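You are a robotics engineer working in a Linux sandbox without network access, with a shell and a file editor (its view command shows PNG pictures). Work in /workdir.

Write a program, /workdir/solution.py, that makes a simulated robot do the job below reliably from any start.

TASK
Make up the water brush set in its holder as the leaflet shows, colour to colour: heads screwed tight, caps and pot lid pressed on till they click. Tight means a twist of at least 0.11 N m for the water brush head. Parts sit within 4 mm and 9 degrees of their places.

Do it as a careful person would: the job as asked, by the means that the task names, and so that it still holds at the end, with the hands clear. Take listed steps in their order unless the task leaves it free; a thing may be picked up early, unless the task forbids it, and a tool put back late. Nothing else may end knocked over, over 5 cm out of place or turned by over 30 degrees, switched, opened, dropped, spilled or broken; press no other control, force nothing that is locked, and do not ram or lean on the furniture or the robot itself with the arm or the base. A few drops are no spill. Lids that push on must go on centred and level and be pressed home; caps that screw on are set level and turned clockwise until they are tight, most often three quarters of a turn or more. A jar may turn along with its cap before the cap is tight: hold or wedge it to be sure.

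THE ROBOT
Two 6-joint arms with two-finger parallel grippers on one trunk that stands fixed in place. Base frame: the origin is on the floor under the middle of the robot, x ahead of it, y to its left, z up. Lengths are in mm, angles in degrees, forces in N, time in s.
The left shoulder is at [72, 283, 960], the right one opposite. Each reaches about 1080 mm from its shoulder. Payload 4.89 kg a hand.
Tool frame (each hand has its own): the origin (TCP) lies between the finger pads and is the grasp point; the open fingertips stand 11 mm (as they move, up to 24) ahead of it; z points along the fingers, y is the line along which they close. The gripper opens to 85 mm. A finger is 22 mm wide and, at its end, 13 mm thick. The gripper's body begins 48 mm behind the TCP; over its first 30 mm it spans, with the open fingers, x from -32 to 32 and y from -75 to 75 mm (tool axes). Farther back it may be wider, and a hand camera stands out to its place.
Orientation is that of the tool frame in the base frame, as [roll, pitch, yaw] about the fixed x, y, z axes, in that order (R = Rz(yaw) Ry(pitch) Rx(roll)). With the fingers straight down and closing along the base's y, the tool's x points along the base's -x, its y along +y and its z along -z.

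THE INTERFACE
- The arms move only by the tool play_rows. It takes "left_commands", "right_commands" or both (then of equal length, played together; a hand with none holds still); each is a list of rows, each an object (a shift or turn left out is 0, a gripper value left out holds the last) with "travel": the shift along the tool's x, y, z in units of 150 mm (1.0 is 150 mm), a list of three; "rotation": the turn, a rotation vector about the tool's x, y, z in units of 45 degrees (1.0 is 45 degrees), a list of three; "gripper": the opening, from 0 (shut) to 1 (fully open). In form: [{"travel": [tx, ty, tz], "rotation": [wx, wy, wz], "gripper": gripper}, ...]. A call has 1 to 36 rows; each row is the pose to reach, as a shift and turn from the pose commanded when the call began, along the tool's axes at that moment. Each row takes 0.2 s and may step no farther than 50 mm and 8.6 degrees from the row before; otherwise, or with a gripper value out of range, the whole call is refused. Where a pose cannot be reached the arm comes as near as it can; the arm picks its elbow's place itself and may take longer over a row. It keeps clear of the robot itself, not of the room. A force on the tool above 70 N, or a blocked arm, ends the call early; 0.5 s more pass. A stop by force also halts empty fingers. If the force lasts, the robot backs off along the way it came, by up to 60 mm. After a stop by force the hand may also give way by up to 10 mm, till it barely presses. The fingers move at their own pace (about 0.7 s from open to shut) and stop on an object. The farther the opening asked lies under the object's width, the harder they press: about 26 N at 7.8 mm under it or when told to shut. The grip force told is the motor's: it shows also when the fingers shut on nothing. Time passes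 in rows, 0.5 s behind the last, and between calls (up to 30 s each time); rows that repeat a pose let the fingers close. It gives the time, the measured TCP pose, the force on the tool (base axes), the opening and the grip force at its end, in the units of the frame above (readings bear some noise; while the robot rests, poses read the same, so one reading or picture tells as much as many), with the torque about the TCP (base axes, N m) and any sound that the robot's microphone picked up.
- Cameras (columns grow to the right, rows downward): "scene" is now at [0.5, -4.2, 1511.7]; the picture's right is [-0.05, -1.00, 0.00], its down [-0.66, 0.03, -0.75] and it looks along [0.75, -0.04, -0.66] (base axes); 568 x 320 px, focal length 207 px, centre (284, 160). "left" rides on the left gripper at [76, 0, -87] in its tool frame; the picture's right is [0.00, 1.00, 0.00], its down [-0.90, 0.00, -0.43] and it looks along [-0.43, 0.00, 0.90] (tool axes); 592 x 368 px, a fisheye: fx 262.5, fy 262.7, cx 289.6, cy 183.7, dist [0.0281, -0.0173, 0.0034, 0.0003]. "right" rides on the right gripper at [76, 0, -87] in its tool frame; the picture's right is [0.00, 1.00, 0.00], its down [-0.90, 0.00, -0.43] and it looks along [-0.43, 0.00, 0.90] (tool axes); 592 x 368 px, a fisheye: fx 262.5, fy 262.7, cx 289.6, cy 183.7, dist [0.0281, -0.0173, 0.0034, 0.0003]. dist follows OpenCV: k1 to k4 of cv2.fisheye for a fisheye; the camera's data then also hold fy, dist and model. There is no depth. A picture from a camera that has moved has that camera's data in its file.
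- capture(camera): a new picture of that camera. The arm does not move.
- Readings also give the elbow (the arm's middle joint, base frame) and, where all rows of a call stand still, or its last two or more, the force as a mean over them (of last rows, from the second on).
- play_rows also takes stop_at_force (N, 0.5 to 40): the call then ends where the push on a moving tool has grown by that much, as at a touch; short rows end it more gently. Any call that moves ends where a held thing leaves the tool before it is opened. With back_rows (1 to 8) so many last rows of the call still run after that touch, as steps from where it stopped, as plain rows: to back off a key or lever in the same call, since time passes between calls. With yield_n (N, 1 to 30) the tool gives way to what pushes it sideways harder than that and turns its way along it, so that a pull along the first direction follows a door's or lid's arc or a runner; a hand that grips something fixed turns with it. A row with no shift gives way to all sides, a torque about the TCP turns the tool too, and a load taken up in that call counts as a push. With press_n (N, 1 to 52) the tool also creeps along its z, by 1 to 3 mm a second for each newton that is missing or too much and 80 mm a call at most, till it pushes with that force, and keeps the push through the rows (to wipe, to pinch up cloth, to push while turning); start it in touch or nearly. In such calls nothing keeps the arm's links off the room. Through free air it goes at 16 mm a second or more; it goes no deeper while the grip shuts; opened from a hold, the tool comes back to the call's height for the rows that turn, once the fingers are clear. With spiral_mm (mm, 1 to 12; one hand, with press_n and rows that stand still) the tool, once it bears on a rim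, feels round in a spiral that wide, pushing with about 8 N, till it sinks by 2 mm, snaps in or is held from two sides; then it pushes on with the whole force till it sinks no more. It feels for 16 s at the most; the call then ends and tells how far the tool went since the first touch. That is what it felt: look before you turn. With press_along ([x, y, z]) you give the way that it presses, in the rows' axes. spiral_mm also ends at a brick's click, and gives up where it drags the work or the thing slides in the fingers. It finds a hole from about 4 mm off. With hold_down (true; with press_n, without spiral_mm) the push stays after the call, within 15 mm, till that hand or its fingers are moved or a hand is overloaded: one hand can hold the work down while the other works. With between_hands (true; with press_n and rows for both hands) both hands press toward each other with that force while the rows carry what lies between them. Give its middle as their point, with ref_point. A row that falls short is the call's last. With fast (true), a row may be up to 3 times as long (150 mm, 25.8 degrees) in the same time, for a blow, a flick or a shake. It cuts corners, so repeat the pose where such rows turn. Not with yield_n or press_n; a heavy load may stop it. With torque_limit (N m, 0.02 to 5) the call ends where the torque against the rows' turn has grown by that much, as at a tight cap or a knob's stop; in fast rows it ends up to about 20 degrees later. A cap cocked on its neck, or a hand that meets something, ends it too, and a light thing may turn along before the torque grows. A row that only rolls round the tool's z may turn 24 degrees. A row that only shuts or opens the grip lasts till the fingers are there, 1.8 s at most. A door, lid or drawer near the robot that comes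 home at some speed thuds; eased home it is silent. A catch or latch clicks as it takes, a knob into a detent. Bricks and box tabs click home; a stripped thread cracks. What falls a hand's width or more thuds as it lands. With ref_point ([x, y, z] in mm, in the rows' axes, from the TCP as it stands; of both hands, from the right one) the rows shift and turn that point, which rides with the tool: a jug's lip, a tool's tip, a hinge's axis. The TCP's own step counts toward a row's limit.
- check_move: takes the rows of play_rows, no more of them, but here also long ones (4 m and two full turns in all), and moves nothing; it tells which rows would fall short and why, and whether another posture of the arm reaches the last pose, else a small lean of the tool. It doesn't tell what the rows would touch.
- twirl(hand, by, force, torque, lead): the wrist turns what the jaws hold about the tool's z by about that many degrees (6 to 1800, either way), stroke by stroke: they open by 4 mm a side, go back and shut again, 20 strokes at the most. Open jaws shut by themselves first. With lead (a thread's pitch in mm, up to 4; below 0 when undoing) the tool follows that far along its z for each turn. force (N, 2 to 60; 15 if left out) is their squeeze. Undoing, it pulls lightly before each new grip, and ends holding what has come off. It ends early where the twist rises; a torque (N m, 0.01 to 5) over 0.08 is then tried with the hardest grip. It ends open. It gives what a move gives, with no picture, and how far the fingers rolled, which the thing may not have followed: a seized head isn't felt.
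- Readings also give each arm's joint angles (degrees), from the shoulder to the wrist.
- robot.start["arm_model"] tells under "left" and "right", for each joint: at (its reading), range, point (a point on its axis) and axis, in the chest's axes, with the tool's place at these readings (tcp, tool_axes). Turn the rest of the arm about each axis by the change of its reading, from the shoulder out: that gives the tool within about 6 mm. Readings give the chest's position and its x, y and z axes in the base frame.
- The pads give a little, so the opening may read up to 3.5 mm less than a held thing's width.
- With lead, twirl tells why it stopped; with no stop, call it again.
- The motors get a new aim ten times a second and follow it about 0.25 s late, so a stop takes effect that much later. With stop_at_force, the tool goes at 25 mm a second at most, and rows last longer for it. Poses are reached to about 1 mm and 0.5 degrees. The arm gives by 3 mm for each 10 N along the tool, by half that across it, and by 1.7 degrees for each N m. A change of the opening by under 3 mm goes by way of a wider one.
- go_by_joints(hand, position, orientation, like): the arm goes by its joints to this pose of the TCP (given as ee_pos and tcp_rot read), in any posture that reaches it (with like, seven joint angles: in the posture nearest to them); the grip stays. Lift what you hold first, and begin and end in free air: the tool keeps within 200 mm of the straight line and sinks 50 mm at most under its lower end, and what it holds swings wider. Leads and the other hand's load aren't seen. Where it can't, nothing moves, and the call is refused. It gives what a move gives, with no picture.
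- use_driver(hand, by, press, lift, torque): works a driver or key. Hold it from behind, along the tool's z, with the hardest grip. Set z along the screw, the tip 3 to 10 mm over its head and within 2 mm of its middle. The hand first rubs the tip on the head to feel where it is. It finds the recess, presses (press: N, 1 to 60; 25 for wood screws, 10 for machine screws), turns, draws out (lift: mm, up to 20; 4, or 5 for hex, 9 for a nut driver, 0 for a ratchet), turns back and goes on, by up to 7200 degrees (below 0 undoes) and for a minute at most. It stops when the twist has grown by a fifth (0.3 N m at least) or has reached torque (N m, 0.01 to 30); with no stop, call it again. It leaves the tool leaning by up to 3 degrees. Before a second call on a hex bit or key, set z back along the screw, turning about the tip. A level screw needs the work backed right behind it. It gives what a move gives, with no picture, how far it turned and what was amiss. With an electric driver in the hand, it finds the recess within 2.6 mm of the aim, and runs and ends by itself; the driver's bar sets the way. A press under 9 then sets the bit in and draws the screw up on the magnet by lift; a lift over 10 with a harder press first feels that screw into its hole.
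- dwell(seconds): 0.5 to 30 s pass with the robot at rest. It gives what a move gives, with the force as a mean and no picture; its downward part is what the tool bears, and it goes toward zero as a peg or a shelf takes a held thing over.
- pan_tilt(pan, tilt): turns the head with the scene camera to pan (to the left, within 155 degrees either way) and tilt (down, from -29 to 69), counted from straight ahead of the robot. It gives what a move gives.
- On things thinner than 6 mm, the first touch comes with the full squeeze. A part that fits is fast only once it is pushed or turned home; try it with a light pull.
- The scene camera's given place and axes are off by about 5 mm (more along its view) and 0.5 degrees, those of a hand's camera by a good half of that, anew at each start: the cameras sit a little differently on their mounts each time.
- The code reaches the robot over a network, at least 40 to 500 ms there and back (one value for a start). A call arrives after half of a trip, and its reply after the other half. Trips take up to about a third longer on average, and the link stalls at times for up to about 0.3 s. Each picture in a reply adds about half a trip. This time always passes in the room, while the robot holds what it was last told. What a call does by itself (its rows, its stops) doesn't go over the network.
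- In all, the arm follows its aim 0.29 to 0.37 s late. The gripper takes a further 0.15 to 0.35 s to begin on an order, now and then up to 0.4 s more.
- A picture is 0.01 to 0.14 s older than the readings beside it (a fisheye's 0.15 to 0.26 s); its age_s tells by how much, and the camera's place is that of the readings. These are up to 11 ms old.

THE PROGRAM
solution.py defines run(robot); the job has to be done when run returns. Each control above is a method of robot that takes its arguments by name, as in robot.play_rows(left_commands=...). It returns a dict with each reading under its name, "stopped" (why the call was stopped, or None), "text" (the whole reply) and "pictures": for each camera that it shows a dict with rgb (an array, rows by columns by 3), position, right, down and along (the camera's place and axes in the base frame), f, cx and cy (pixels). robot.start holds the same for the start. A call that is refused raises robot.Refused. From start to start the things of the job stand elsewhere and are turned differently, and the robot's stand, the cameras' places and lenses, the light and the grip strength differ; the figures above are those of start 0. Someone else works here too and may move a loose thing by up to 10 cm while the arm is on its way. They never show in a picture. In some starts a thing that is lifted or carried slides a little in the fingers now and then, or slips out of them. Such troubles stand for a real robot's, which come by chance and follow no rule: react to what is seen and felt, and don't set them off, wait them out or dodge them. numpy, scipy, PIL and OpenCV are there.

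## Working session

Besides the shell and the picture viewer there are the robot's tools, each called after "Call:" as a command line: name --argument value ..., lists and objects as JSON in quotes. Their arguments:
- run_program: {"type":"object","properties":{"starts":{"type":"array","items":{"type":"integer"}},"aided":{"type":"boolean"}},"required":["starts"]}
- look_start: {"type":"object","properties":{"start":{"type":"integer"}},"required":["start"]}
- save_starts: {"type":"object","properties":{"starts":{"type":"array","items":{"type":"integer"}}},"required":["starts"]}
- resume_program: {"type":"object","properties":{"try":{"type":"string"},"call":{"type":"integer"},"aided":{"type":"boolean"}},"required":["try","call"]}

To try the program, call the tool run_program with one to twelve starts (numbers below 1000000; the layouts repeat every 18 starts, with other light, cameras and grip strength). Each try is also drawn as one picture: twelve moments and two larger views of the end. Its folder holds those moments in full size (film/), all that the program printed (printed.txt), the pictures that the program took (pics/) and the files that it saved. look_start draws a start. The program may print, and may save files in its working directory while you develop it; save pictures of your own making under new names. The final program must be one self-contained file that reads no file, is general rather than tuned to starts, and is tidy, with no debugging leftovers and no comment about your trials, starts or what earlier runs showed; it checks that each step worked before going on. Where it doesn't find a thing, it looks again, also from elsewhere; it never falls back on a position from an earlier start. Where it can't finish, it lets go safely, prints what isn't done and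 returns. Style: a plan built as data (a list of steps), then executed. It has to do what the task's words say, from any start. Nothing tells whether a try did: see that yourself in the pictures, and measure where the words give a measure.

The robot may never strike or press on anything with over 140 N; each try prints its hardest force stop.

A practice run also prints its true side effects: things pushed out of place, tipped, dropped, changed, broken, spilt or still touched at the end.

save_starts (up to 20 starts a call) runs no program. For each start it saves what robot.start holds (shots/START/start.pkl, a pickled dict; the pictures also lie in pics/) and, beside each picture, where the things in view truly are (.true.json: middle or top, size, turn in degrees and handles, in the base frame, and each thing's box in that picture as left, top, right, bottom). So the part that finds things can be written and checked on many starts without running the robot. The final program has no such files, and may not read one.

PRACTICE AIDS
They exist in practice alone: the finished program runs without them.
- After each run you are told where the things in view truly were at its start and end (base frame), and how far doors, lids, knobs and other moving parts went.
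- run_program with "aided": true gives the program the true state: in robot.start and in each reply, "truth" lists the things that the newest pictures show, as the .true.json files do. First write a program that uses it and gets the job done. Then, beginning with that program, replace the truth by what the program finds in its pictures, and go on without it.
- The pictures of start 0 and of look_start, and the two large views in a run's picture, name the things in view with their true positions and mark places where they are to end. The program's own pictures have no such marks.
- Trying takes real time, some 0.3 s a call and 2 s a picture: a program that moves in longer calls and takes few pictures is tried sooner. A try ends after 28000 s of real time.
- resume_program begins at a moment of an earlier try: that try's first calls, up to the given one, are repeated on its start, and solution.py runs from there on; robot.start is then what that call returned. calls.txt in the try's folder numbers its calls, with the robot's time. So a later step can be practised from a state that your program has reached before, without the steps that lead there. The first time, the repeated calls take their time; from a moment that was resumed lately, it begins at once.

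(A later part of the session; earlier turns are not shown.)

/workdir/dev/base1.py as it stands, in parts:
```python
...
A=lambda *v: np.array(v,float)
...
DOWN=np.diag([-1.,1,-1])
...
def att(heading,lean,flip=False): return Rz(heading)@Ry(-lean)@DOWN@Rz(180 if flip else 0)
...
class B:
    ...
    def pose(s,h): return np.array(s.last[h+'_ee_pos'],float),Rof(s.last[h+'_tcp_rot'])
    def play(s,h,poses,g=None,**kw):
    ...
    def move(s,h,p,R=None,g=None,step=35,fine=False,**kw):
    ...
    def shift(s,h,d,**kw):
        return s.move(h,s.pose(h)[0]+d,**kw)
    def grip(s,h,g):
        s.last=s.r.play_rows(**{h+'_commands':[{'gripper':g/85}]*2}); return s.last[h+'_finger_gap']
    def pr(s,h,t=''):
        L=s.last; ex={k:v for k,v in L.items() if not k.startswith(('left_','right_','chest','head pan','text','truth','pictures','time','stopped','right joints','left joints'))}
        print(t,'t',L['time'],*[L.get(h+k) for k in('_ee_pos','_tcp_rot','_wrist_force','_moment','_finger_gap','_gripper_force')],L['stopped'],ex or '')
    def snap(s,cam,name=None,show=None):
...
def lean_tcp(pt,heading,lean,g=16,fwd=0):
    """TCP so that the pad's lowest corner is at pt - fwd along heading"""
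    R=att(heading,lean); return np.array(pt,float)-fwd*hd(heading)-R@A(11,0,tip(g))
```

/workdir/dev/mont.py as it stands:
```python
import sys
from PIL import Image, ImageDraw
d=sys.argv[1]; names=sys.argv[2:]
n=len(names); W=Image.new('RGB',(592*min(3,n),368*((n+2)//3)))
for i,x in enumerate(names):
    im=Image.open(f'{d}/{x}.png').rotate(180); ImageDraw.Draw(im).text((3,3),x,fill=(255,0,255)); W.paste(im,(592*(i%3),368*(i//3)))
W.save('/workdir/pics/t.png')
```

```bash
cd /workdir; tail -1 runs/010_start0/calls.txt; cat dev/base1.py > solution.py; cat >> solution.py <<'EOF'
def run(robot):
    b=B(robot); h='right'; b.last=robot.dwell(seconds=.5)
    c=A(891,25,826.5); L=25
    def P(a,z=0): return lean_tcp(c+A(0,0,3+z),a,L,fwd=4),att(a,L)
    def tq(n=4):
        o=[]
        for i in range(n):
            b.last=robot.dwell(seconds=.5); p,R=b.pose(h); F=A(*b.last[h+'_mean force']); M=A(*b.last[h+'_moment'])
            o.append([M[2]+np.cross((p-c)/1000,F)[2],*F])
        return np.round(np.mean(o,0),3)
    def hh():
        b.snap(h); print('   ',[(t['centre'],t['yaw'],t['tilt'],t['foot_top_z']) for t in b.truth if t['foot_top_z'][1]>820 and 'leaf' not in t['name']])
    b.play(h,[P(60)]*2); b.play(h,[P(60)]*2); b.grip(h,0)
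    for a in (54,50,46,42,36,30,23):
        b.play(h,[P(a)]*2); b.pr(h,'turn %d'%a); print(tq(3)); hh()
    b.grip(h,24); hh()
EOF
```

```text
223 326.4 s play_rows
```

Call:
resume_program --try "runs/010_start0" --call 223 --aided true

```text
start 0: the program ran to its end; ended at 366 s after 41 calls; force stops 0; side effects: none; picture: runs/011_start0/film.png
truly, at the start (base frame, mm): water brush barrel middle [785.0, 82.0, 746.0], turned -86.0 degrees; water brush barrel middle [764.0, 39.0, 746.0], turned -90.0 degrees; water brush barrel middle [744.0, 125.0, 746.0], turned -85.0 degrees; water pot middle [748.0, -245.0, 761.0], turned 0.0 degrees; water brush head middle [796.0, -96.0, 771.0], turned -117.0 degrees; water brush cap middle [703.0, 83.0, 760.0], turned -149.0 degrees; water brush head middle [761.0, -139.0, 763.0], turned -145.0 degrees; water brush cap middle [825.0, 137.0, 760.0], turned -136.0 degrees; water brush head middle [821.0, 189.0, 762.0], turned 118.0 degrees; water brush cap middle [837.0, 36.0, 760.0], turned 121.0 degrees; water pot lid middle [846.0, -197.0, 746.0], turned -129.0 degrees; thin brush middle [812.0, 349.0, 755.0], turned -90.0 degrees; thick brush middle [812.0, 376.0, 757.0], turned -90.0 degrees; thin brush middle [812.0, 320.0, 755.0], turned -90.0 degrees; thick brush middle [812.0, 289.0, 757.0], turned -90.0 degrees; notched board middle [797.0, 305.0, 748.0], turned -90.0 degrees
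truly, at the end (base frame, mm): water brush barrel middle [891.0, 25.0, 791.0], turned -96.0 degrees; water brush barrel middle [764.0, 39.0, 746.0], turned -90.0 degrees; water brush barrel middle [744.0, 125.0, 746.0], turned -85.0 degrees; water pot middle [748.0, -245.0, 761.0], turned 0.0 degrees; water brush head middle [891.0, 25.0, 850.0], turned -107.0 degrees; water brush cap middle [703.0, 83.0, 760.0], turned -149.0 degrees; water brush head middle [761.0, -139.0, 763.0], turned -145.0 degrees; water brush cap middle [825.0, 137.0, 760.0], turned -136.0 degrees; water brush head middle [821.0, 189.0, 762.0], turned 118.0 degrees; water brush cap middle [837.0, 36.0, 760.0], turned 121.0 degrees; water pot lid middle [846.0, -197.0, 746.0], turned -129.0 degrees; water brush leaflet middle [1036.0, 21.0, 873.0], turned -94.0 degrees; thick brush middle [812.0, 289.0, 757.0], turned -90.0 degrees; thin brush middle [812.0, 320.0, 755.0], turned -90.0 degrees; thick brush middle [812.0, 260.0, 757.0], turned -90.0 degrees; notched board middle [797.0, 305.0, 748.0], turned -90.0 degrees
turn 54 t 332.9 [888.7, 21.4, 856.0] [179.9, 25.0, -125.9] [-0.3, 1.0, -0.1] [0.05, 0.02, 0.05] 15.7 25.7 None 
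[0.088 0.087 0.847 0.163]
    [([891.0, 25.0, 792.0], -99.0, 1, [749.0, 835.0]), ([891.0, 24.0, 851.0], -111.0, 0, [827.0, 875.0])]
turn 50 t 338.3 [888.4, 22.1, 856.4] [179.9, 25.0, -130.1] [-0.3, -1.2, 1.8] [-0.05, -0.03, 0.05] 15.7 25.8 None 
[ 0.09  -0.027 -0.163  1.017]
    [([891.0, 25.0, 791.0], -99.0, 0, [748.0, 834.0]), ([891.0, 25.0, 850.0], -111.0, 0, [826.0, 874.0])]
turn 46 t 342.8 [888.1, 21.8, 855.5] [179.8, 25.0, -133.7] [0.2, -0.4, -2.1] [-0.01, 0.02, 0.11] 15.7 25.7 None 
[ 0.129 -0.383 -0.043 -1.02 ]
    [([891.0, 25.0, 792.0], -100.0, 0, [749.0, 835.0]), ([891.0, 25.0, 851.0], -112.0, 0, [827.0, 874.0])]
turn 42 t 347.4 [887.9, 22.3, 856.3] [-179.7, 24.9, -138.0] [-0.1, -0.3, 0.0] [-0.02, 0.02, 0.21] 15.7 25.3 None 
[ 0.173 -0.643 -0.283  0.043]
    [([891.0, 25.0, 792.0], -101.0, 0, [749.0, 835.0]), ([891.0, 25.0, 851.0], -114.0, 0, [827.0, 874.0])]
turn 36 t 351.9 [888.0, 22.7, 856.3] [179.8, 25.2, -144.1] [0.6, -0.4, 0.2] [-0.02, -0.04, 0.17] 15.3 25.9 None 
[0.184 0.113 0.    0.007]
    [([891.0, 25.0, 792.0], -102.0, 0, [749.0, 835.0]), ([891.0, 25.0, 851.0], -114.0, 0, [827.0, 874.0])]
turn 30 t 356.4 [887.7, 22.4, 856.3] [180.0, 25.0, -150.0] [-0.1, -0.3, -0.5] [-0.01, 0.0, 0.24] 15.6 26.3 None 
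[ 0.186 -0.057  0.127  0.09 ]
    [([891.0, 25.0, 792.0], -101.0, 0, [749.0, 835.0]), ([891.0, 24.0, 851.0], -114.0, 0, [827.0, 874.0])]
turn 23 t 360.9 [886.5, 23.1, 856.3] [-179.9, 25.1, -157.0] [1.4, 0.6, 1.4] [-0.04, -0.02, 0.15] 15.6 25.2 None 
[0.134 0.75  0.093 1.423]
    [([891.0, 25.0, 791.0], -101.0, 0, [748.0, 834.0]), ([891.0, 25.0, 850.0], -113.0, 0, [826.0, 873.0])]
    [([891.0, 25.0, 791.0], -96.0, 0, [748.0, 834.0]), ([891.0, 25.0, 850.0], -107.0, 0, [826.0, 873.0])]
```

```bash
cd /workdir; cat dev/base1.py > solution.py; cat >> solution.py <<'EOF'
def run(robot):
    b=B(robot); h='right'; b.last=robot.dwell(seconds=.5)
    b.shift(h,A(0,0,70)); b.move(h,[820,-170,900],att(70,55)); h='left'
    def hh(h,n=None,z=820):
        b.snap(h,n); print('   ',[(t['name'][-5:],t['centre'],t['yaw'],t['tilt'],t['foot_top_z']) for t in b.truth if t['foot_top_z'][1]>z and 'leaf' not in t['name'] and (z>800 or 'pot' in t['name'])])
    c=A(703.3,83,740); L=25
    R=att(0,L); t=lean_tcp(c+A(0,0,14),0,L,fwd=6)
    b.move(h,t+A(0,0,90),R,g=30); b.move(h,t+A(0,0,55),R,fine=True); b.snap(h,'f0')
    b.move(h,t,R,step=15,fine=True); print(b.grip(h,0)); b.pr(h,'gripped')
    p,R=b.pose(h); lb=R.T@(c-p); print(lb)
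    b.shift(h,A(0,0,145),step=25); hh(h,'f1')
    R=att(-25,L); n=A(891,25,877)
    b.move(h,n-R@lb,R,fine=True); hh(h,'f2')
    b.shift(h,A(0,0,-42),step=2,stop_at_force=3); b.pr(h,'on'); p,R=b.pose(h); print('base',p+R@lb); hh(h,'f3'); b.snap('right','f4')
    for i in range(8):
        b.play(h,[(b.pose(h)[0]+A(0,0,-1.2),b.pose(h)[1])]*3); b.pr(h,'push'); p,R=b.pose(h); print('base',p+R@lb)
        if b.last[h+'_wrist_force'][2]>27: break
    hh(h,'f5')
    b.grip(h,28); hh(h); b.shift(h,A(0,0,50)); b.snap('right','f6')
    b.move(h,[600,400,1000],DOWN); h='right'
    hh(h,None,700)
    b.move(h,[740,-220,880],att(0,15),g=60); hh(h,'f7',700)
    c=A(*[t for t in b.truth if t['name']=='water pot'][0]['centre'])+A(.4,0,-21); L=15
    R=att(0,L); t=lean_tcp(c+A(0,0,24),0,L,g=44,fwd=8)
    b.move(h,t+A(0,0,50),R,fine=True)
    b.move(h,t,R,step=15,fine=True); print(b.grip(h,0)); b.pr(h,'gripped')
    p,R=b.pose(h); lb=R.T@(c-p); print(lb)
    b.shift(h,A(0,0,60),step=15); hh(h,'f8',700);b.pr(h,'lifted')
    R=att(0,L); n=A(888.5,-129.8,782)
    b.move(h,n+A(0,0,18)-R@lb,R,step=20); b.move(h,n-R@lb,R,fine=True); hh(h,'f9',700)
    b.shift(h,A(0,0,-40),step=2,stop_at_force=4); b.pr(h,'on'); p,R=b.pose(h); print('base',p+R@lb)
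    b.grip(h,58); b.shift(h,A(0,0,70)); hh(h,'f10',700)
    c=A(*[t for t in b.truth if t['name']=='water pot lid'][0]['centre']); c[2]=740; L=10
    R=att(90,0)
    print(c)
EOF
```

```text
(no output)
```

Call:
resume_program --try "runs/011_start0" --call 264 --aided true

```text
start 0: the program ran to its end; ended at 434 s after 50 calls; force stops 0; side effects: none; picture: runs/012_start0/film.png
truly, at the start (base frame, mm): water brush barrel middle [785.0, 82.0, 746.0], turned -86.0 degrees; water brush barrel middle [764.0, 39.0, 746.0], turned -90.0 degrees; water brush barrel middle [744.0, 125.0, 746.0], turned -85.0 degrees; water pot middle [748.0, -245.0, 761.0], turned 0.0 degrees; water brush head middle [796.0, -96.0, 771.0], turned -117.0 degrees; water brush cap middle [703.0, 83.0, 760.0], turned -149.0 degrees; water brush head middle [761.0, -139.0, 763.0], turned -145.0 degrees; water brush cap middle [825.0, 137.0, 760.0], turned -136.0 degrees; water brush head middle [821.0, 189.0, 762.0], turned 118.0 degrees; water brush cap middle [837.0, 36.0, 760.0], turned 121.0 degrees; water pot lid middle [846.0, -197.0, 746.0], turned -129.0 degrees; thin brush middle [812.0, 349.0, 755.0], turned -90.0 degrees; thick brush middle [812.0, 376.0, 757.0], turned -90.0 degrees; thin brush middle [812.0, 320.0, 755.0], turned -90.0 degrees; thick brush middle [812.0, 289.0, 757.0], turned -90.0 degrees; notched board middle [797.0, 305.0, 748.0], turned -90.0 degrees
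truly, at the end (base frame, mm): water brush barrel middle [891.0, 25.0, 791.0], turned -94.0 degrees; water brush barrel middle [764.0, 39.0, 746.0], turned -90.0 degrees; water brush barrel middle [744.0, 125.0, 746.0], turned -85.0 degrees; water pot middle [890.0, -129.0, 783.0], turned 0.0 degrees; water brush head middle [891.0, 25.0, 850.0], turned -106.0 degrees; water brush cap middle [891.0, 25.0, 863.0], turned -174.0 degrees; water brush head middle [761.0, -139.0, 763.0], turned -145.0 degrees; water brush cap middle [825.0, 137.0, 760.0], turned -136.0 degrees; water brush head middle [821.0, 189.0, 762.0], turned 118.0 degrees; water brush cap middle [837.0, 36.0, 760.0], turned 121.0 degrees; water pot lid middle [846.0, -197.0, 746.0], turned -129.0 degrees; peg board middle [762.0, -65.0, 747.0], turned -90.0 degrees; water brush leaflet middle [1036.0, 21.0, 873.0], turned -94.0 degrees; thick brush middle [812.0, 376.0, 757.0], turned -90.0 degrees; thin brush middle [812.0, 349.0, 755.0], turned -90.0 degrees; notched board middle [797.0, 305.0, 748.0], turned -90.0 degrees
154.9] [-0.4, 0.1, 5.2] [-0.05, -0.01, 0.02] 15.4 25.0 None 
base [891.95853192  24.48017458 843.38189329]
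push t 396.3 [886.4, 26.3, 884.1] [179.6, 25.1, 154.9] [-0.3, 0.7, 7.6] [-0.02, -0.04, 0.02] 15.4 25.8 None 
base [891.95249307  24.41267174 842.99297125]
push t 397.6 [886.3, 26.2, 884.0] [179.6, 25.2, 154.9] [0.4, 0.1, 8.4] [-0.04, -0.04, 0.0] 15.4 25.6 None 
base [891.9174553   24.28224121 842.90320697]
push t 398.9 [886.3, 26.2, 883.3] [179.7, 25.1, 154.9] [-1.0, -0.3, 9.6] [-0.03, -0.01, 0.02] 15.4 25.7 None {'heard': 'snap'}
base [891.82351176  24.2497358  842.19200458]
push t 400.2 [886.7, 26.0, 883.2] [179.7, 25.1, 154.9] [-1.3, -0.3, 11.7] [-0.02, 0.08, 0.02] 15.4 25.1 None 
base [892.22351176  24.0497358  842.09200458]
push t 401.4 [886.5, 26.0, 883.2] [179.6, 25.2, 154.9] [-1.0, 0.6, 13.6] [-0.02, 0.05, 0.02] 15.4 25.9 None 
base [892.1174553   24.08224121 842.10320697]
    [('arrel', [891.0, 24.0, 791.0], -94.0, 1, [748.0, 834.0]), (' head', [892.0, 24.0, 849.0], -106.0, 1, [826.0, 873.0]), ('h cap', [892.0, 24.0, 863.0], -174.0, 1, [842.0, 883.0])]
    [('arrel', [891.0, 25.0, 791.0], -94.0, 0, [748.0, 834.0]), (' head', [891.0, 25.0, 850.0], -106.0, 0, [826.0, 873.0]), ('h cap', [891.0, 25.0, 863.0], -174.0, 0, [843.0, 884.0])]
    [('r pot', [748.0, -245.0, 761.0], 0.0, 0, [740.0, 782.0]), ('t lid', [846.0, -197.0, 746.0], -129.0, 0, [740.0, 751.0])]
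    [('r pot', [748.0, -245.0, 761.0], 0.0, 0, [740.0, 782.0]), ('t lid', [846.0, -197.0, 746.0], -129.0, 0, [740.0, 751.0])]
42.8
gripped t 421.5 [745.5, -244.0, 788.5] [179.6, 15.1, 179.9] [0.3, 0.1, 0.7] [0.01, 0.01, 0.0] 42.8 26.3 None 
[ 9.83291724 -1.32709049 47.57323375]
    [('r pot', [747.0, -245.0, 821.0], 0.0, 0, [799.0, 842.0]), ('t lid', [846.0, -197.0, 746.0], -129.0, 0, [740.0, 751.0])]
lifted t 422.9 [744.5, -245.2, 847.7] [179.6, 15.0, 179.9] [-0.5, 0.2, -0.2] [-0.03, 0.01, -0.02] 42.8 25.1 None 
    [('r pot', [889.0, -129.0, 803.0], 0.0, 0, [782.0, 824.0]), ('t lid', [846.0, -197.0, 746.0], -129.0, 0, [740.0, 751.0])]
on t 431.7 [886.8, -128.7, 810.5] [-179.7, 15.1, -179.4] [-0.3, -0.5, 1.1] [0.0, 0.0, -0.02] 42.8 25.7 stopped in row 12 (right hand): the force on the tool changed by as much as was asked; the commanded pose now lies on the row's line, as far along as the tool got 
base [ 889.71399576 -130.24573405  762.01516387]
    [('r pot', [890.0, -129.0, 783.0], 0.0, 0, [762.0, 804.0]), ('t lid', [846.0, -197.0, 746.0], -129.0, 0, [740.0, 751.0])]
[ 846. -197.  740.]
```

```bash
cd /workdir; cat runs/012_start0/printed.txt | cut -c1-330; python3 dev/mont.py runs/012_start0 f0 f1 f2 f4 f5 f6 f8 f9 f10; tail -1 runs/012_start0/calls.txt
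```

```text
15.4
gripped t 380.1 [697.4, 82.6, 781.1] [180.0, 25.2, -179.7] [1.1, 0.1, -0.7] [0.03, -0.02, -0.01] 15.4 25.8 None 
[12.1592274   0.36910233 39.70134699]
    [('arrel', [891.0, 25.0, 791.0], -95.0, 0, [748.0, 834.0]), (' head', [891.0, 25.0, 850.0], -107.0, 0, [826.0, 873.0]), ('h cap', [703.0, 82.0, 904.0], -149.0, 0, [883.0, 925.0])]
    [('arrel', [891.0, 25.0, 791.0], -95.0, 0, [748.0, 834.0]), (' head', [891.0, 25.0, 850.0], -107.0, 0, [826.0, 873.0]), ('h cap', [891.0, 25.0, 898.0], -174.0, 1, [877.0, 919.0])]
on t 390.4 [886.9, 26.3, 884.9] [179.7, 24.9, 154.9] [-1.0, 0.5, 1.1] [-0.02, 0.01, 0.0] 15.4 25.2 stopped in row 19 (left hand): the force on the tool changed by as much as was asked; the commanded pose now lies on the row's line, as far along as the tool got 
base [892.2935362   24.4106208  843.77190725]
    [('arrel', [891.0, 25.0, 791.0], -94.0, 1, [748.0, 834.0]), (' head', [892.0, 25.0, 850.0], -106.0, 1, [826.0, 873.0]), ('h cap', [892.0, 24.0, 864.0], -174.0, 1, [844.0, 885.0])]
push t 392.4 [886.8, 26.3, 884.7] [179.7, 24.9, 155.0] [0.1, -0.4, 2.2] [-0.04, 0.02, 0.03] 15.4 25.6 None 
base [892.19682557  24.42003717 843.57190725]
push t 393.7 [886.6, 26.4, 884.6] [179.7, 25.0, 154.9] [-0.3, -0.3, 3.5] [-0.03, -0.01, 0.02] 15.4 25.8 None 
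base [892.05853192  24.48017458 843.48189329]
push t 395.0 [886.5, 26.4, 884.5] [179.7, 25.0, 154.9] [-0.4, 0.1, 5.2] [-0.05, -0.01, 0.02] 15.4 25.0 None 
base [891.95853192  24.48017458 843.38189329]
push t 396.3 [886.4, 26.3, 884.1] [179.6, 25.1, 154.9] [-0.3, 0.7, 7.6] [-0.02, -0.04, 0.02] 15.4 25.8 None 
base [891.95249307  24.41267174 842.99297125]
push t 397.6 [886.3, 26.2, 884.0] [179.6, 25.2, 154.9] [0.4, 0.1, 8.4] [-0.04, -0.04, 0.0] 15.4 25.6 None 
base [891.9174553   24.28224121 842.90320697]
push t 398.9 [886.3, 26.2, 883.3] [179.7, 25.1, 154.9] [-1.0, -0.3, 9.6] [-0.03, -0.01, 0.02] 15.4 25.7 None {'heard': 'snap'}
base [891.82351176  24.2497358  842.19200458]
push t 400.2 [886.7, 26.0, 883.2] [179.7, 25.1, 154.9] [-1.3, -0.3, 11.7] [-0.02, 0.08, 0.02] 15.4 25.1 None 
base [892.22351176  24.0497358  842.09200458]
push t 401.4 [886.5, 26.0, 883.2] [179.6, 25.2, 154.9] [-1.0, 0.6, 13.6] [-0.02, 0.05, 0.02] 15.4 25.9 None 
base [892.1174553   24.08224121 842.10320697]
    [('arrel', [891.0, 24.0, 791.0], -94.0, 1, [748.0, 834.0]), (' head', [892.0, 24.0, 849.0], -106.0, 1, [826.0, 873.0]), ('h cap', [892.0, 24.0, 863.0], -174.0, 1, [842.0, 883.0])]
    [('arrel', [891.0, 25.0, 791.0], -94.0, 0, [748.0, 834.0]), (' head', [891.0, 25.0, 850.0], -106.0, 0, [826.0, 873.0]), ('h cap', [891.0, 25.0, 863.0], -174.0, 0, [843.0, 884.0])]
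    [('r pot', [748.0, -245.0, 761.0], 0.0, 0, [740.0, 782.0]), ('t lid', [846.0, -197.0, 746.0], -129.0, 0, [740.0, 751.0])]
    [('r pot', [748.0, -245.0, 761.0], 0.0, 0, [740.0, 782.0]), ('t lid', [846.0, -197.0, 746.0], -129.0, 0, [740.0, 751.0])]
42.8
gripped t 421.5 [745.5, -244.0, 788.5] [179.6, 15.1, 179.9] [0.3, 0.1, 0.7] [0.01, 0.01, 0.0] 42.8 26.3 None 
[ 9.83291724 -1.32709049 47.57323375]
    [('r pot', [747.0, -245.0, 821.0], 0.0, 0, [799.0, 842.0]), ('t lid', [846.0, -197.0, 746.0], -129.0, 0, [740.0, 751.0])]
lifted t 422.9 [744.5, -245.2, 847.7] [179.6, 15.0, 179.9] [-0.5, 0.2, -0.2] [-0.03, 0.01, -0.02] 42.8 25.1 None 
    [('r pot', [889.0, -129.0, 803.0], 0.0, 0, [782.0, 824.0]), ('t lid', [846.0, -197.0, 746.0], -129.0, 0, [740.0, 751.0])]
on t 431.7 [886.8, -128.7, 810.5] [-179.7, 15.1, -179.4] [-0.3, -0.5, 1.1] [0.0, 0.0, -0.02] 42.8 25.7 stopped in row 12 (right hand): the force on the tool changed by as much as was asked; the commanded pose now lies on the row's line, as far along as the tool got 
base [ 889.71399576 -130.24573405  762.01516387]
    [('r pot', [890.0, -129.0, 783.0], 0.0, 0, [762.0, 804.0]), ('t lid', [846.0, -197.0, 746.0], -129.0, 0, [740.0, 751.0])]
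[ 846. -197.  740.]
314 434.4 s capture
```

View /workdir/pics/t.png

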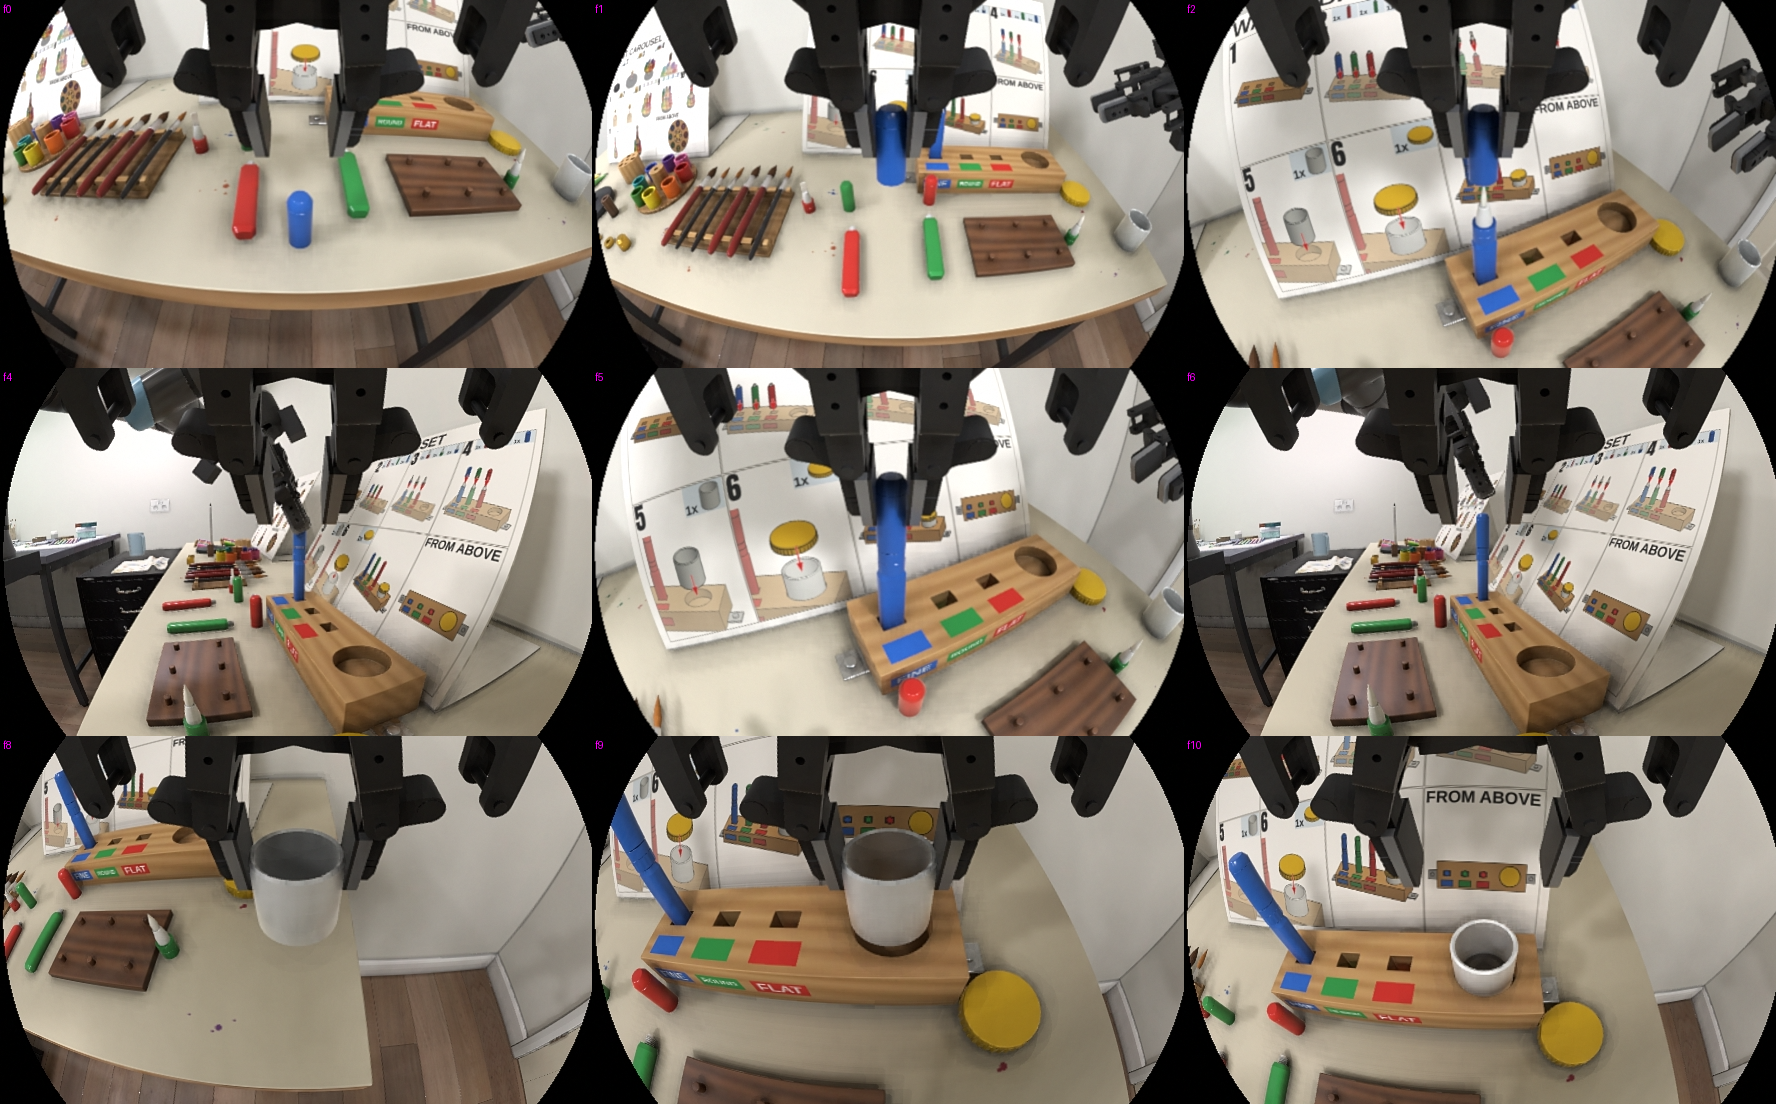

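```bash
cd /workdir; cat dev/base1.py > solution.py; cat >> solution.py <<'EOF'
def run(robot):
    b=B(robot); h='right'; b.last=robot.dwell(seconds=.5)
    def hh(h,n=None,z=820):
        b.snap(h,n); print('   ',[(t['name'][-5:],t['centre'],t['yaw'],t['tilt'],t['foot_top_z']) for t in b.truth if 'pot' in t['name']])
    c=A(846.3,-197,740); L=12
    R=att(45,L); t=lean_tcp(c+A(0,0,1.2),45,L,g=51,fwd=9)
    b.move(h,t+A(0,0,90),R,g=64); b.move(h,t+A(0,0,55),R,fine=True); b.snap(h,'g0')
    b.move(h,t+A(0,0,1),R,step=15,fine=True); print(b.grip(h,0)); b.pr(h,'gripped')
    p,R=b.pose(h); lb=R.T@(c-p); print(lb)
    b.shift(h,A(0,0,80),step=20); hh(h,'g1')
    R=att(0,L); n=A(890,-129.3,810)
    b.move(h,n-R@lb,R,fine=True); hh(h,'g2')
    b.shift(h,A(0,0,-20),step=2,stop_at_force=3); b.pr(h,'on'); p,R=b.pose(h); print('base',p+R@lb); hh(h,'g3')
    for i in range(10):
        b.play(h,[(b.pose(h)[0]+A(0,0,-1.5),b.pose(h)[1])]*2); b.pr(h,'push'); p,R=b.pose(h); print('base',p+R@lb)
        if b.last[h+'_wrist_force'][2]>27 or b.last.get('heard'): break
    hh(h,'g4')
    b.grip(h,64); hh(h); b.shift(h,A(0,0,30)); b.grip(h,0)
    b.move(h,lean_tcp(A(890,-129.3,816),0,L,g=0),R,fine=True)
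    b.shift(h,A(0,0,-20),step=2,stop_at_force=3); b.pr(h,'on')
    for i in range(7):
        b.play(h,[(b.pose(h)[0]+A(0,0,-2),b.pose(h)[1])]*2); b.pr(h,'push')
        if b.last[h+'_wrist_force'][2]>45 or b.last.get('heard'): break
    b.shift(h,A(0,0,50),g=60); hh(h,'g5')
EOF
```

```text
(no output)
```

Call:
resume_program --try "runs/012_start0" --call 314 --aided true

```text
start 0: the program ran to its end; ended at 483 s after 41 calls; force stops 0; side effects: none; picture: runs/013_start0/film.png
truly, at the start (base frame, mm): water brush barrel middle [785.0, 82.0, 746.0], turned -86.0 degrees; water brush barrel middle [764.0, 39.0, 746.0], turned -90.0 degrees; water brush barrel middle [744.0, 125.0, 746.0], turned -85.0 degrees; water pot middle [748.0, -245.0, 761.0], turned 0.0 degrees; water brush head middle [796.0, -96.0, 771.0], turned -117.0 degrees; water brush cap middle [703.0, 83.0, 760.0], turned -149.0 degrees; water brush head middle [761.0, -139.0, 763.0], turned -145.0 degrees; water brush cap middle [825.0, 137.0, 760.0], turned -136.0 degrees; water brush head middle [821.0, 189.0, 762.0], turned 118.0 degrees; water brush cap middle [837.0, 36.0, 760.0], turned 121.0 degrees; water pot lid middle [846.0, -197.0, 746.0], turned -129.0 degrees; thin brush middle [812.0, 349.0, 755.0], turned -90.0 degrees; thick brush middle [812.0, 376.0, 757.0], turned -90.0 degrees; thin brush middle [812.0, 320.0, 755.0], turned -90.0 degrees; thick brush middle [812.0, 289.0, 757.0], turned -90.0 degrees; notched board middle [797.0, 305.0, 748.0], turned -90.0 degrees
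truly, at the end (base frame, mm): water brush barrel middle [891.0, 25.0, 791.0], turned -94.0 degrees; water brush barrel middle [764.0, 39.0, 746.0], turned -90.0 degrees; water brush barrel middle [744.0, 125.0, 746.0], turned -85.0 degrees; water pot middle [888.0, -131.0, 783.0], turned 1.0 degrees; water brush head middle [891.0, 25.0, 850.0], turned -106.0 degrees; water brush cap middle [891.0, 25.0, 863.0], turned -174.0 degrees; water brush head middle [761.0, -139.0, 763.0], turned -145.0 degrees; water brush cap middle [825.0, 137.0, 760.0], turned -136.0 degrees; water brush head middle [821.0, 189.0, 762.0], turned 118.0 degrees; water brush cap middle [837.0, 36.0, 760.0], turned 121.0 degrees; water pot lid middle [888.0, -131.0, 802.0], turned -174.0 degrees; peg board middle [762.0, -65.0, 747.0], turned -90.0 degrees; water brush leaflet middle [1036.0, 21.0, 873.0], turned -94.0 degrees; thick brush middle [812.0, 376.0, 757.0], turned -90.0 degrees; thin brush middle [812.0, 349.0, 755.0], turned -90.0 degrees; thin brush middle [812.0, 320.0, 755.0], turned -90.0 degrees
 179.7] [-0.9, -0.4, 6.2] [0.09, 0.06, 0.0] 50.6 26.0 None 
base [ 890.94984205 -131.00082439  803.39538143]
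push t 458.0 [888.7, -130.7, 827.9] [179.5, 11.9, 179.6] [0.7, 0.0, 10.6] [0.19, -0.01, -0.01] 50.6 25.3 None 
base [ 890.93661905 -130.61921514  803.20321865]
push t 459.1 [888.7, -130.5, 827.6] [179.5, 11.9, 179.6] [0.5, 0.5, 11.7] [0.17, 0.01, 0.01] 50.6 26.4 None 
base [ 890.93661905 -130.41921514  802.90321865]
push t 460.2 [888.3, -131.3, 822.0] [179.9, 11.7, 179.7] [0.0, 0.0, 5.5] [-0.05, -0.04, 0.01] 50.6 25.2 None 
base [ 890.4493689  -131.38678841  797.2954927 ]
push t 461.3 [888.5, -130.8, 821.0] [-179.9, 11.8, 179.7] [-0.9, 0.1, 6.0] [-0.09, -0.05, -0.02] 50.6 25.4 None 
base [ 890.6919478  -130.97297693  796.29968737]
push t 462.4 [888.5, -130.5, 820.4] [180.0, 11.8, 179.7] [-1.2, -0.1, 7.7] [-0.01, -0.06, 0.02] 50.6 25.8 None 
base [ 890.69222282 -130.62999576  795.69944818]
push t 463.5 [887.9, -130.9, 819.7] [-179.8, 11.8, 179.7] [-3.0, -1.4, 8.8] [-0.09, -0.04, -0.02] 50.6 25.8 None {'heard': 'snap'}
base [ 890.09165744 -131.11595753  795.        ]
    [('r pot', [890.0, -131.0, 783.0], 0.0, 1, [761.0, 804.0]), ('t lid', [890.0, -131.0, 802.0], -174.0, 1, [795.0, 808.0])]
    [('r pot', [890.0, -131.0, 783.0], 1.0, 0, [762.0, 804.0]), ('t lid', [890.0, -131.0, 802.0], -174.0, 0, [796.0, 807.0])]
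on t 473.8 [895.9, -129.2, 833.0] [-179.9, 11.8, 179.7] [-0.1, -0.5, 1.0] [0.01, 0.01, 0.0] 0.2 15.5 stopped in row 7 (right hand): the force on the tool changed by as much as was asked; the commanded pose now lies on the row's line, as far along as the tool got 
push t 474.9 [895.9, -129.1, 832.9] [-179.9, 11.8, 179.7] [-0.7, -0.1, 3.7] [0.0, 0.0, -0.01] 0.2 16.0 None 
push t 476.0 [896.0, -129.0, 832.7] [-179.9, 11.9, 179.7] [-0.5, -0.1, 6.7] [0.03, 0.03, -0.02] 0.2 15.9 None 
push t 477.1 [895.7, -129.3, 832.5] [-180.0, 12.0, 179.7] [1.5, 2.2, 9.8] [0.03, 0.06, 0.0] 0.2 16.1 None 
push t 478.2 [896.0, -128.9, 832.2] [-180.0, 12.0, 179.7] [-0.6, -0.3, 13.7] [-0.03, 0.11, 0.0] 0.2 16.4 None 
push t 479.3 [895.9, -128.7, 832.1] [-180.0, 12.1, 179.7] [0.0, -1.1, 16.2] [0.01, 0.14, 0.0] 0.2 16.4 None 
push t 480.4 [895.9, -128.9, 832.0] [179.9, 12.2, 179.7] [-0.6, 0.4, 18.6] [-0.02, 0.08, 0.01] 0.2 15.9 None 
push t 481.4 [896.1, -128.7, 831.9] [180.0, 12.2, 179.7] [-1.1, -0.8, 22.1] [-0.03, 0.16, -0.03] 0.2 16.3 None 
    [('r pot', [888.0, -131.0, 783.0], 1.0, 0, [762.0, 804.0]), ('t lid', [888.0, -131.0, 802.0], -174.0, 0, [796.0, 807.0])]
```

```bash
cd /workdir; head -24 runs/013_start0/printed.txt | cut -c1-230; python3 dev/mont.py runs/013_start0 g0 g1 g2 g3 g4 g5
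```

```text
50.6
gripped t 445.7 [844.6, -198.4, 764.7] [-179.8, 11.8, -135.2] [-0.5, 0.1, 0.7] [0.01, 0.01, 0.01] 50.6 25.7 None 
[ 2.90463304 -0.11851558 24.62699862]
    [('r pot', [890.0, -129.0, 783.0], 0.0, 0, [762.0, 804.0]), ('t lid', [846.0, -196.0, 826.0], -129.0, 0, [820.0, 832.0])]
    [('r pot', [890.0, -129.0, 783.0], 0.0, 0, [762.0, 804.0]), ('t lid', [891.0, -130.0, 815.0], -174.0, 0, [809.0, 821.0])]
on t 453.4 [888.8, -130.4, 828.6] [179.9, 11.6, 179.7] [-0.1, 0.0, -0.1] [0.04, 0.0, -0.02] 50.6 25.6 stopped in row 6 (right hand): the force on the tool changed by as much as was asked; the commanded pose now lies on the row's l
base [ 890.90624873 -130.48656263  803.89177823]
    [('r pot', [890.0, -129.0, 783.0], 0.0, 0, [762.0, 804.0]), ('t lid', [891.0, -130.0, 809.0], -174.0, 1, [803.0, 816.0])]
push t 454.7 [888.5, -131.0, 828.4] [179.8, 11.6, 179.7] [-0.1, 0.6, 2.1] [0.05, -0.08, -0.01] 50.6 25.7 None 
base [ 890.60649276 -131.04358071  803.69168583]
push t 455.8 [888.5, -131.1, 828.2] [179.7, 11.6, 179.7] [0.1, 0.6, 4.7] [0.11, 0.04, -0.02] 50.6 26.0 None 
base [ 890.60672169 -131.10059861  803.49166692]
push t 456.9 [888.8, -131.0, 828.1] [179.7, 11.7, 179.7] [-0.9, -0.4, 6.2] [0.09, 0.06, 0.0] 50.6 26.0 None 
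base [ 890.94984205 -131.00082439  803.39538143]
push t 458.0 [888.7, -130.7, 827.9] [179.5, 11.9, 179.6] [0.7, 0.0, 10.6] [0.19, -0.01, -0.01] 50.6 25.3 None 
base [ 890.93661905 -130.61921514  803.20321865]
push t 459.1 [888.7, -130.5, 827.6] [179.5, 11.9, 179.6] [0.5, 0.5, 11.7] [0.17, 0.01, 0.01] 50.6 26.4 None 
base [ 890.93661905 -130.41921514  802.90321865]
push t 460.2 [888.3, -131.3, 822.0] [179.9, 11.7, 179.7] [0.0, 0.0, 5.5] [-0.05, -0.04, 0.01] 50.6 25.2 None 
base [ 890.4493689  -131.38678841  797.2954927 ]
push t 461.3 [888.5, -130.8, 821.0] [-179.9, 11.8, 179.7] [-0.9, 0.1, 6.0] [-0.09, -0.05, -0.02] 50.6 25.4 None 
base [ 890.6919478  -130.97297693  796.29968737]
push t 462.4 [888.5, -130.5, 820.4] [180.0, 11.8, 179.7] [-1.2, -0.1, 7.7] [-0.01, -0.06, 0.02] 50.6 25.8 None 
base [ 890.69222282 -130.62999576  795.69944818]
```

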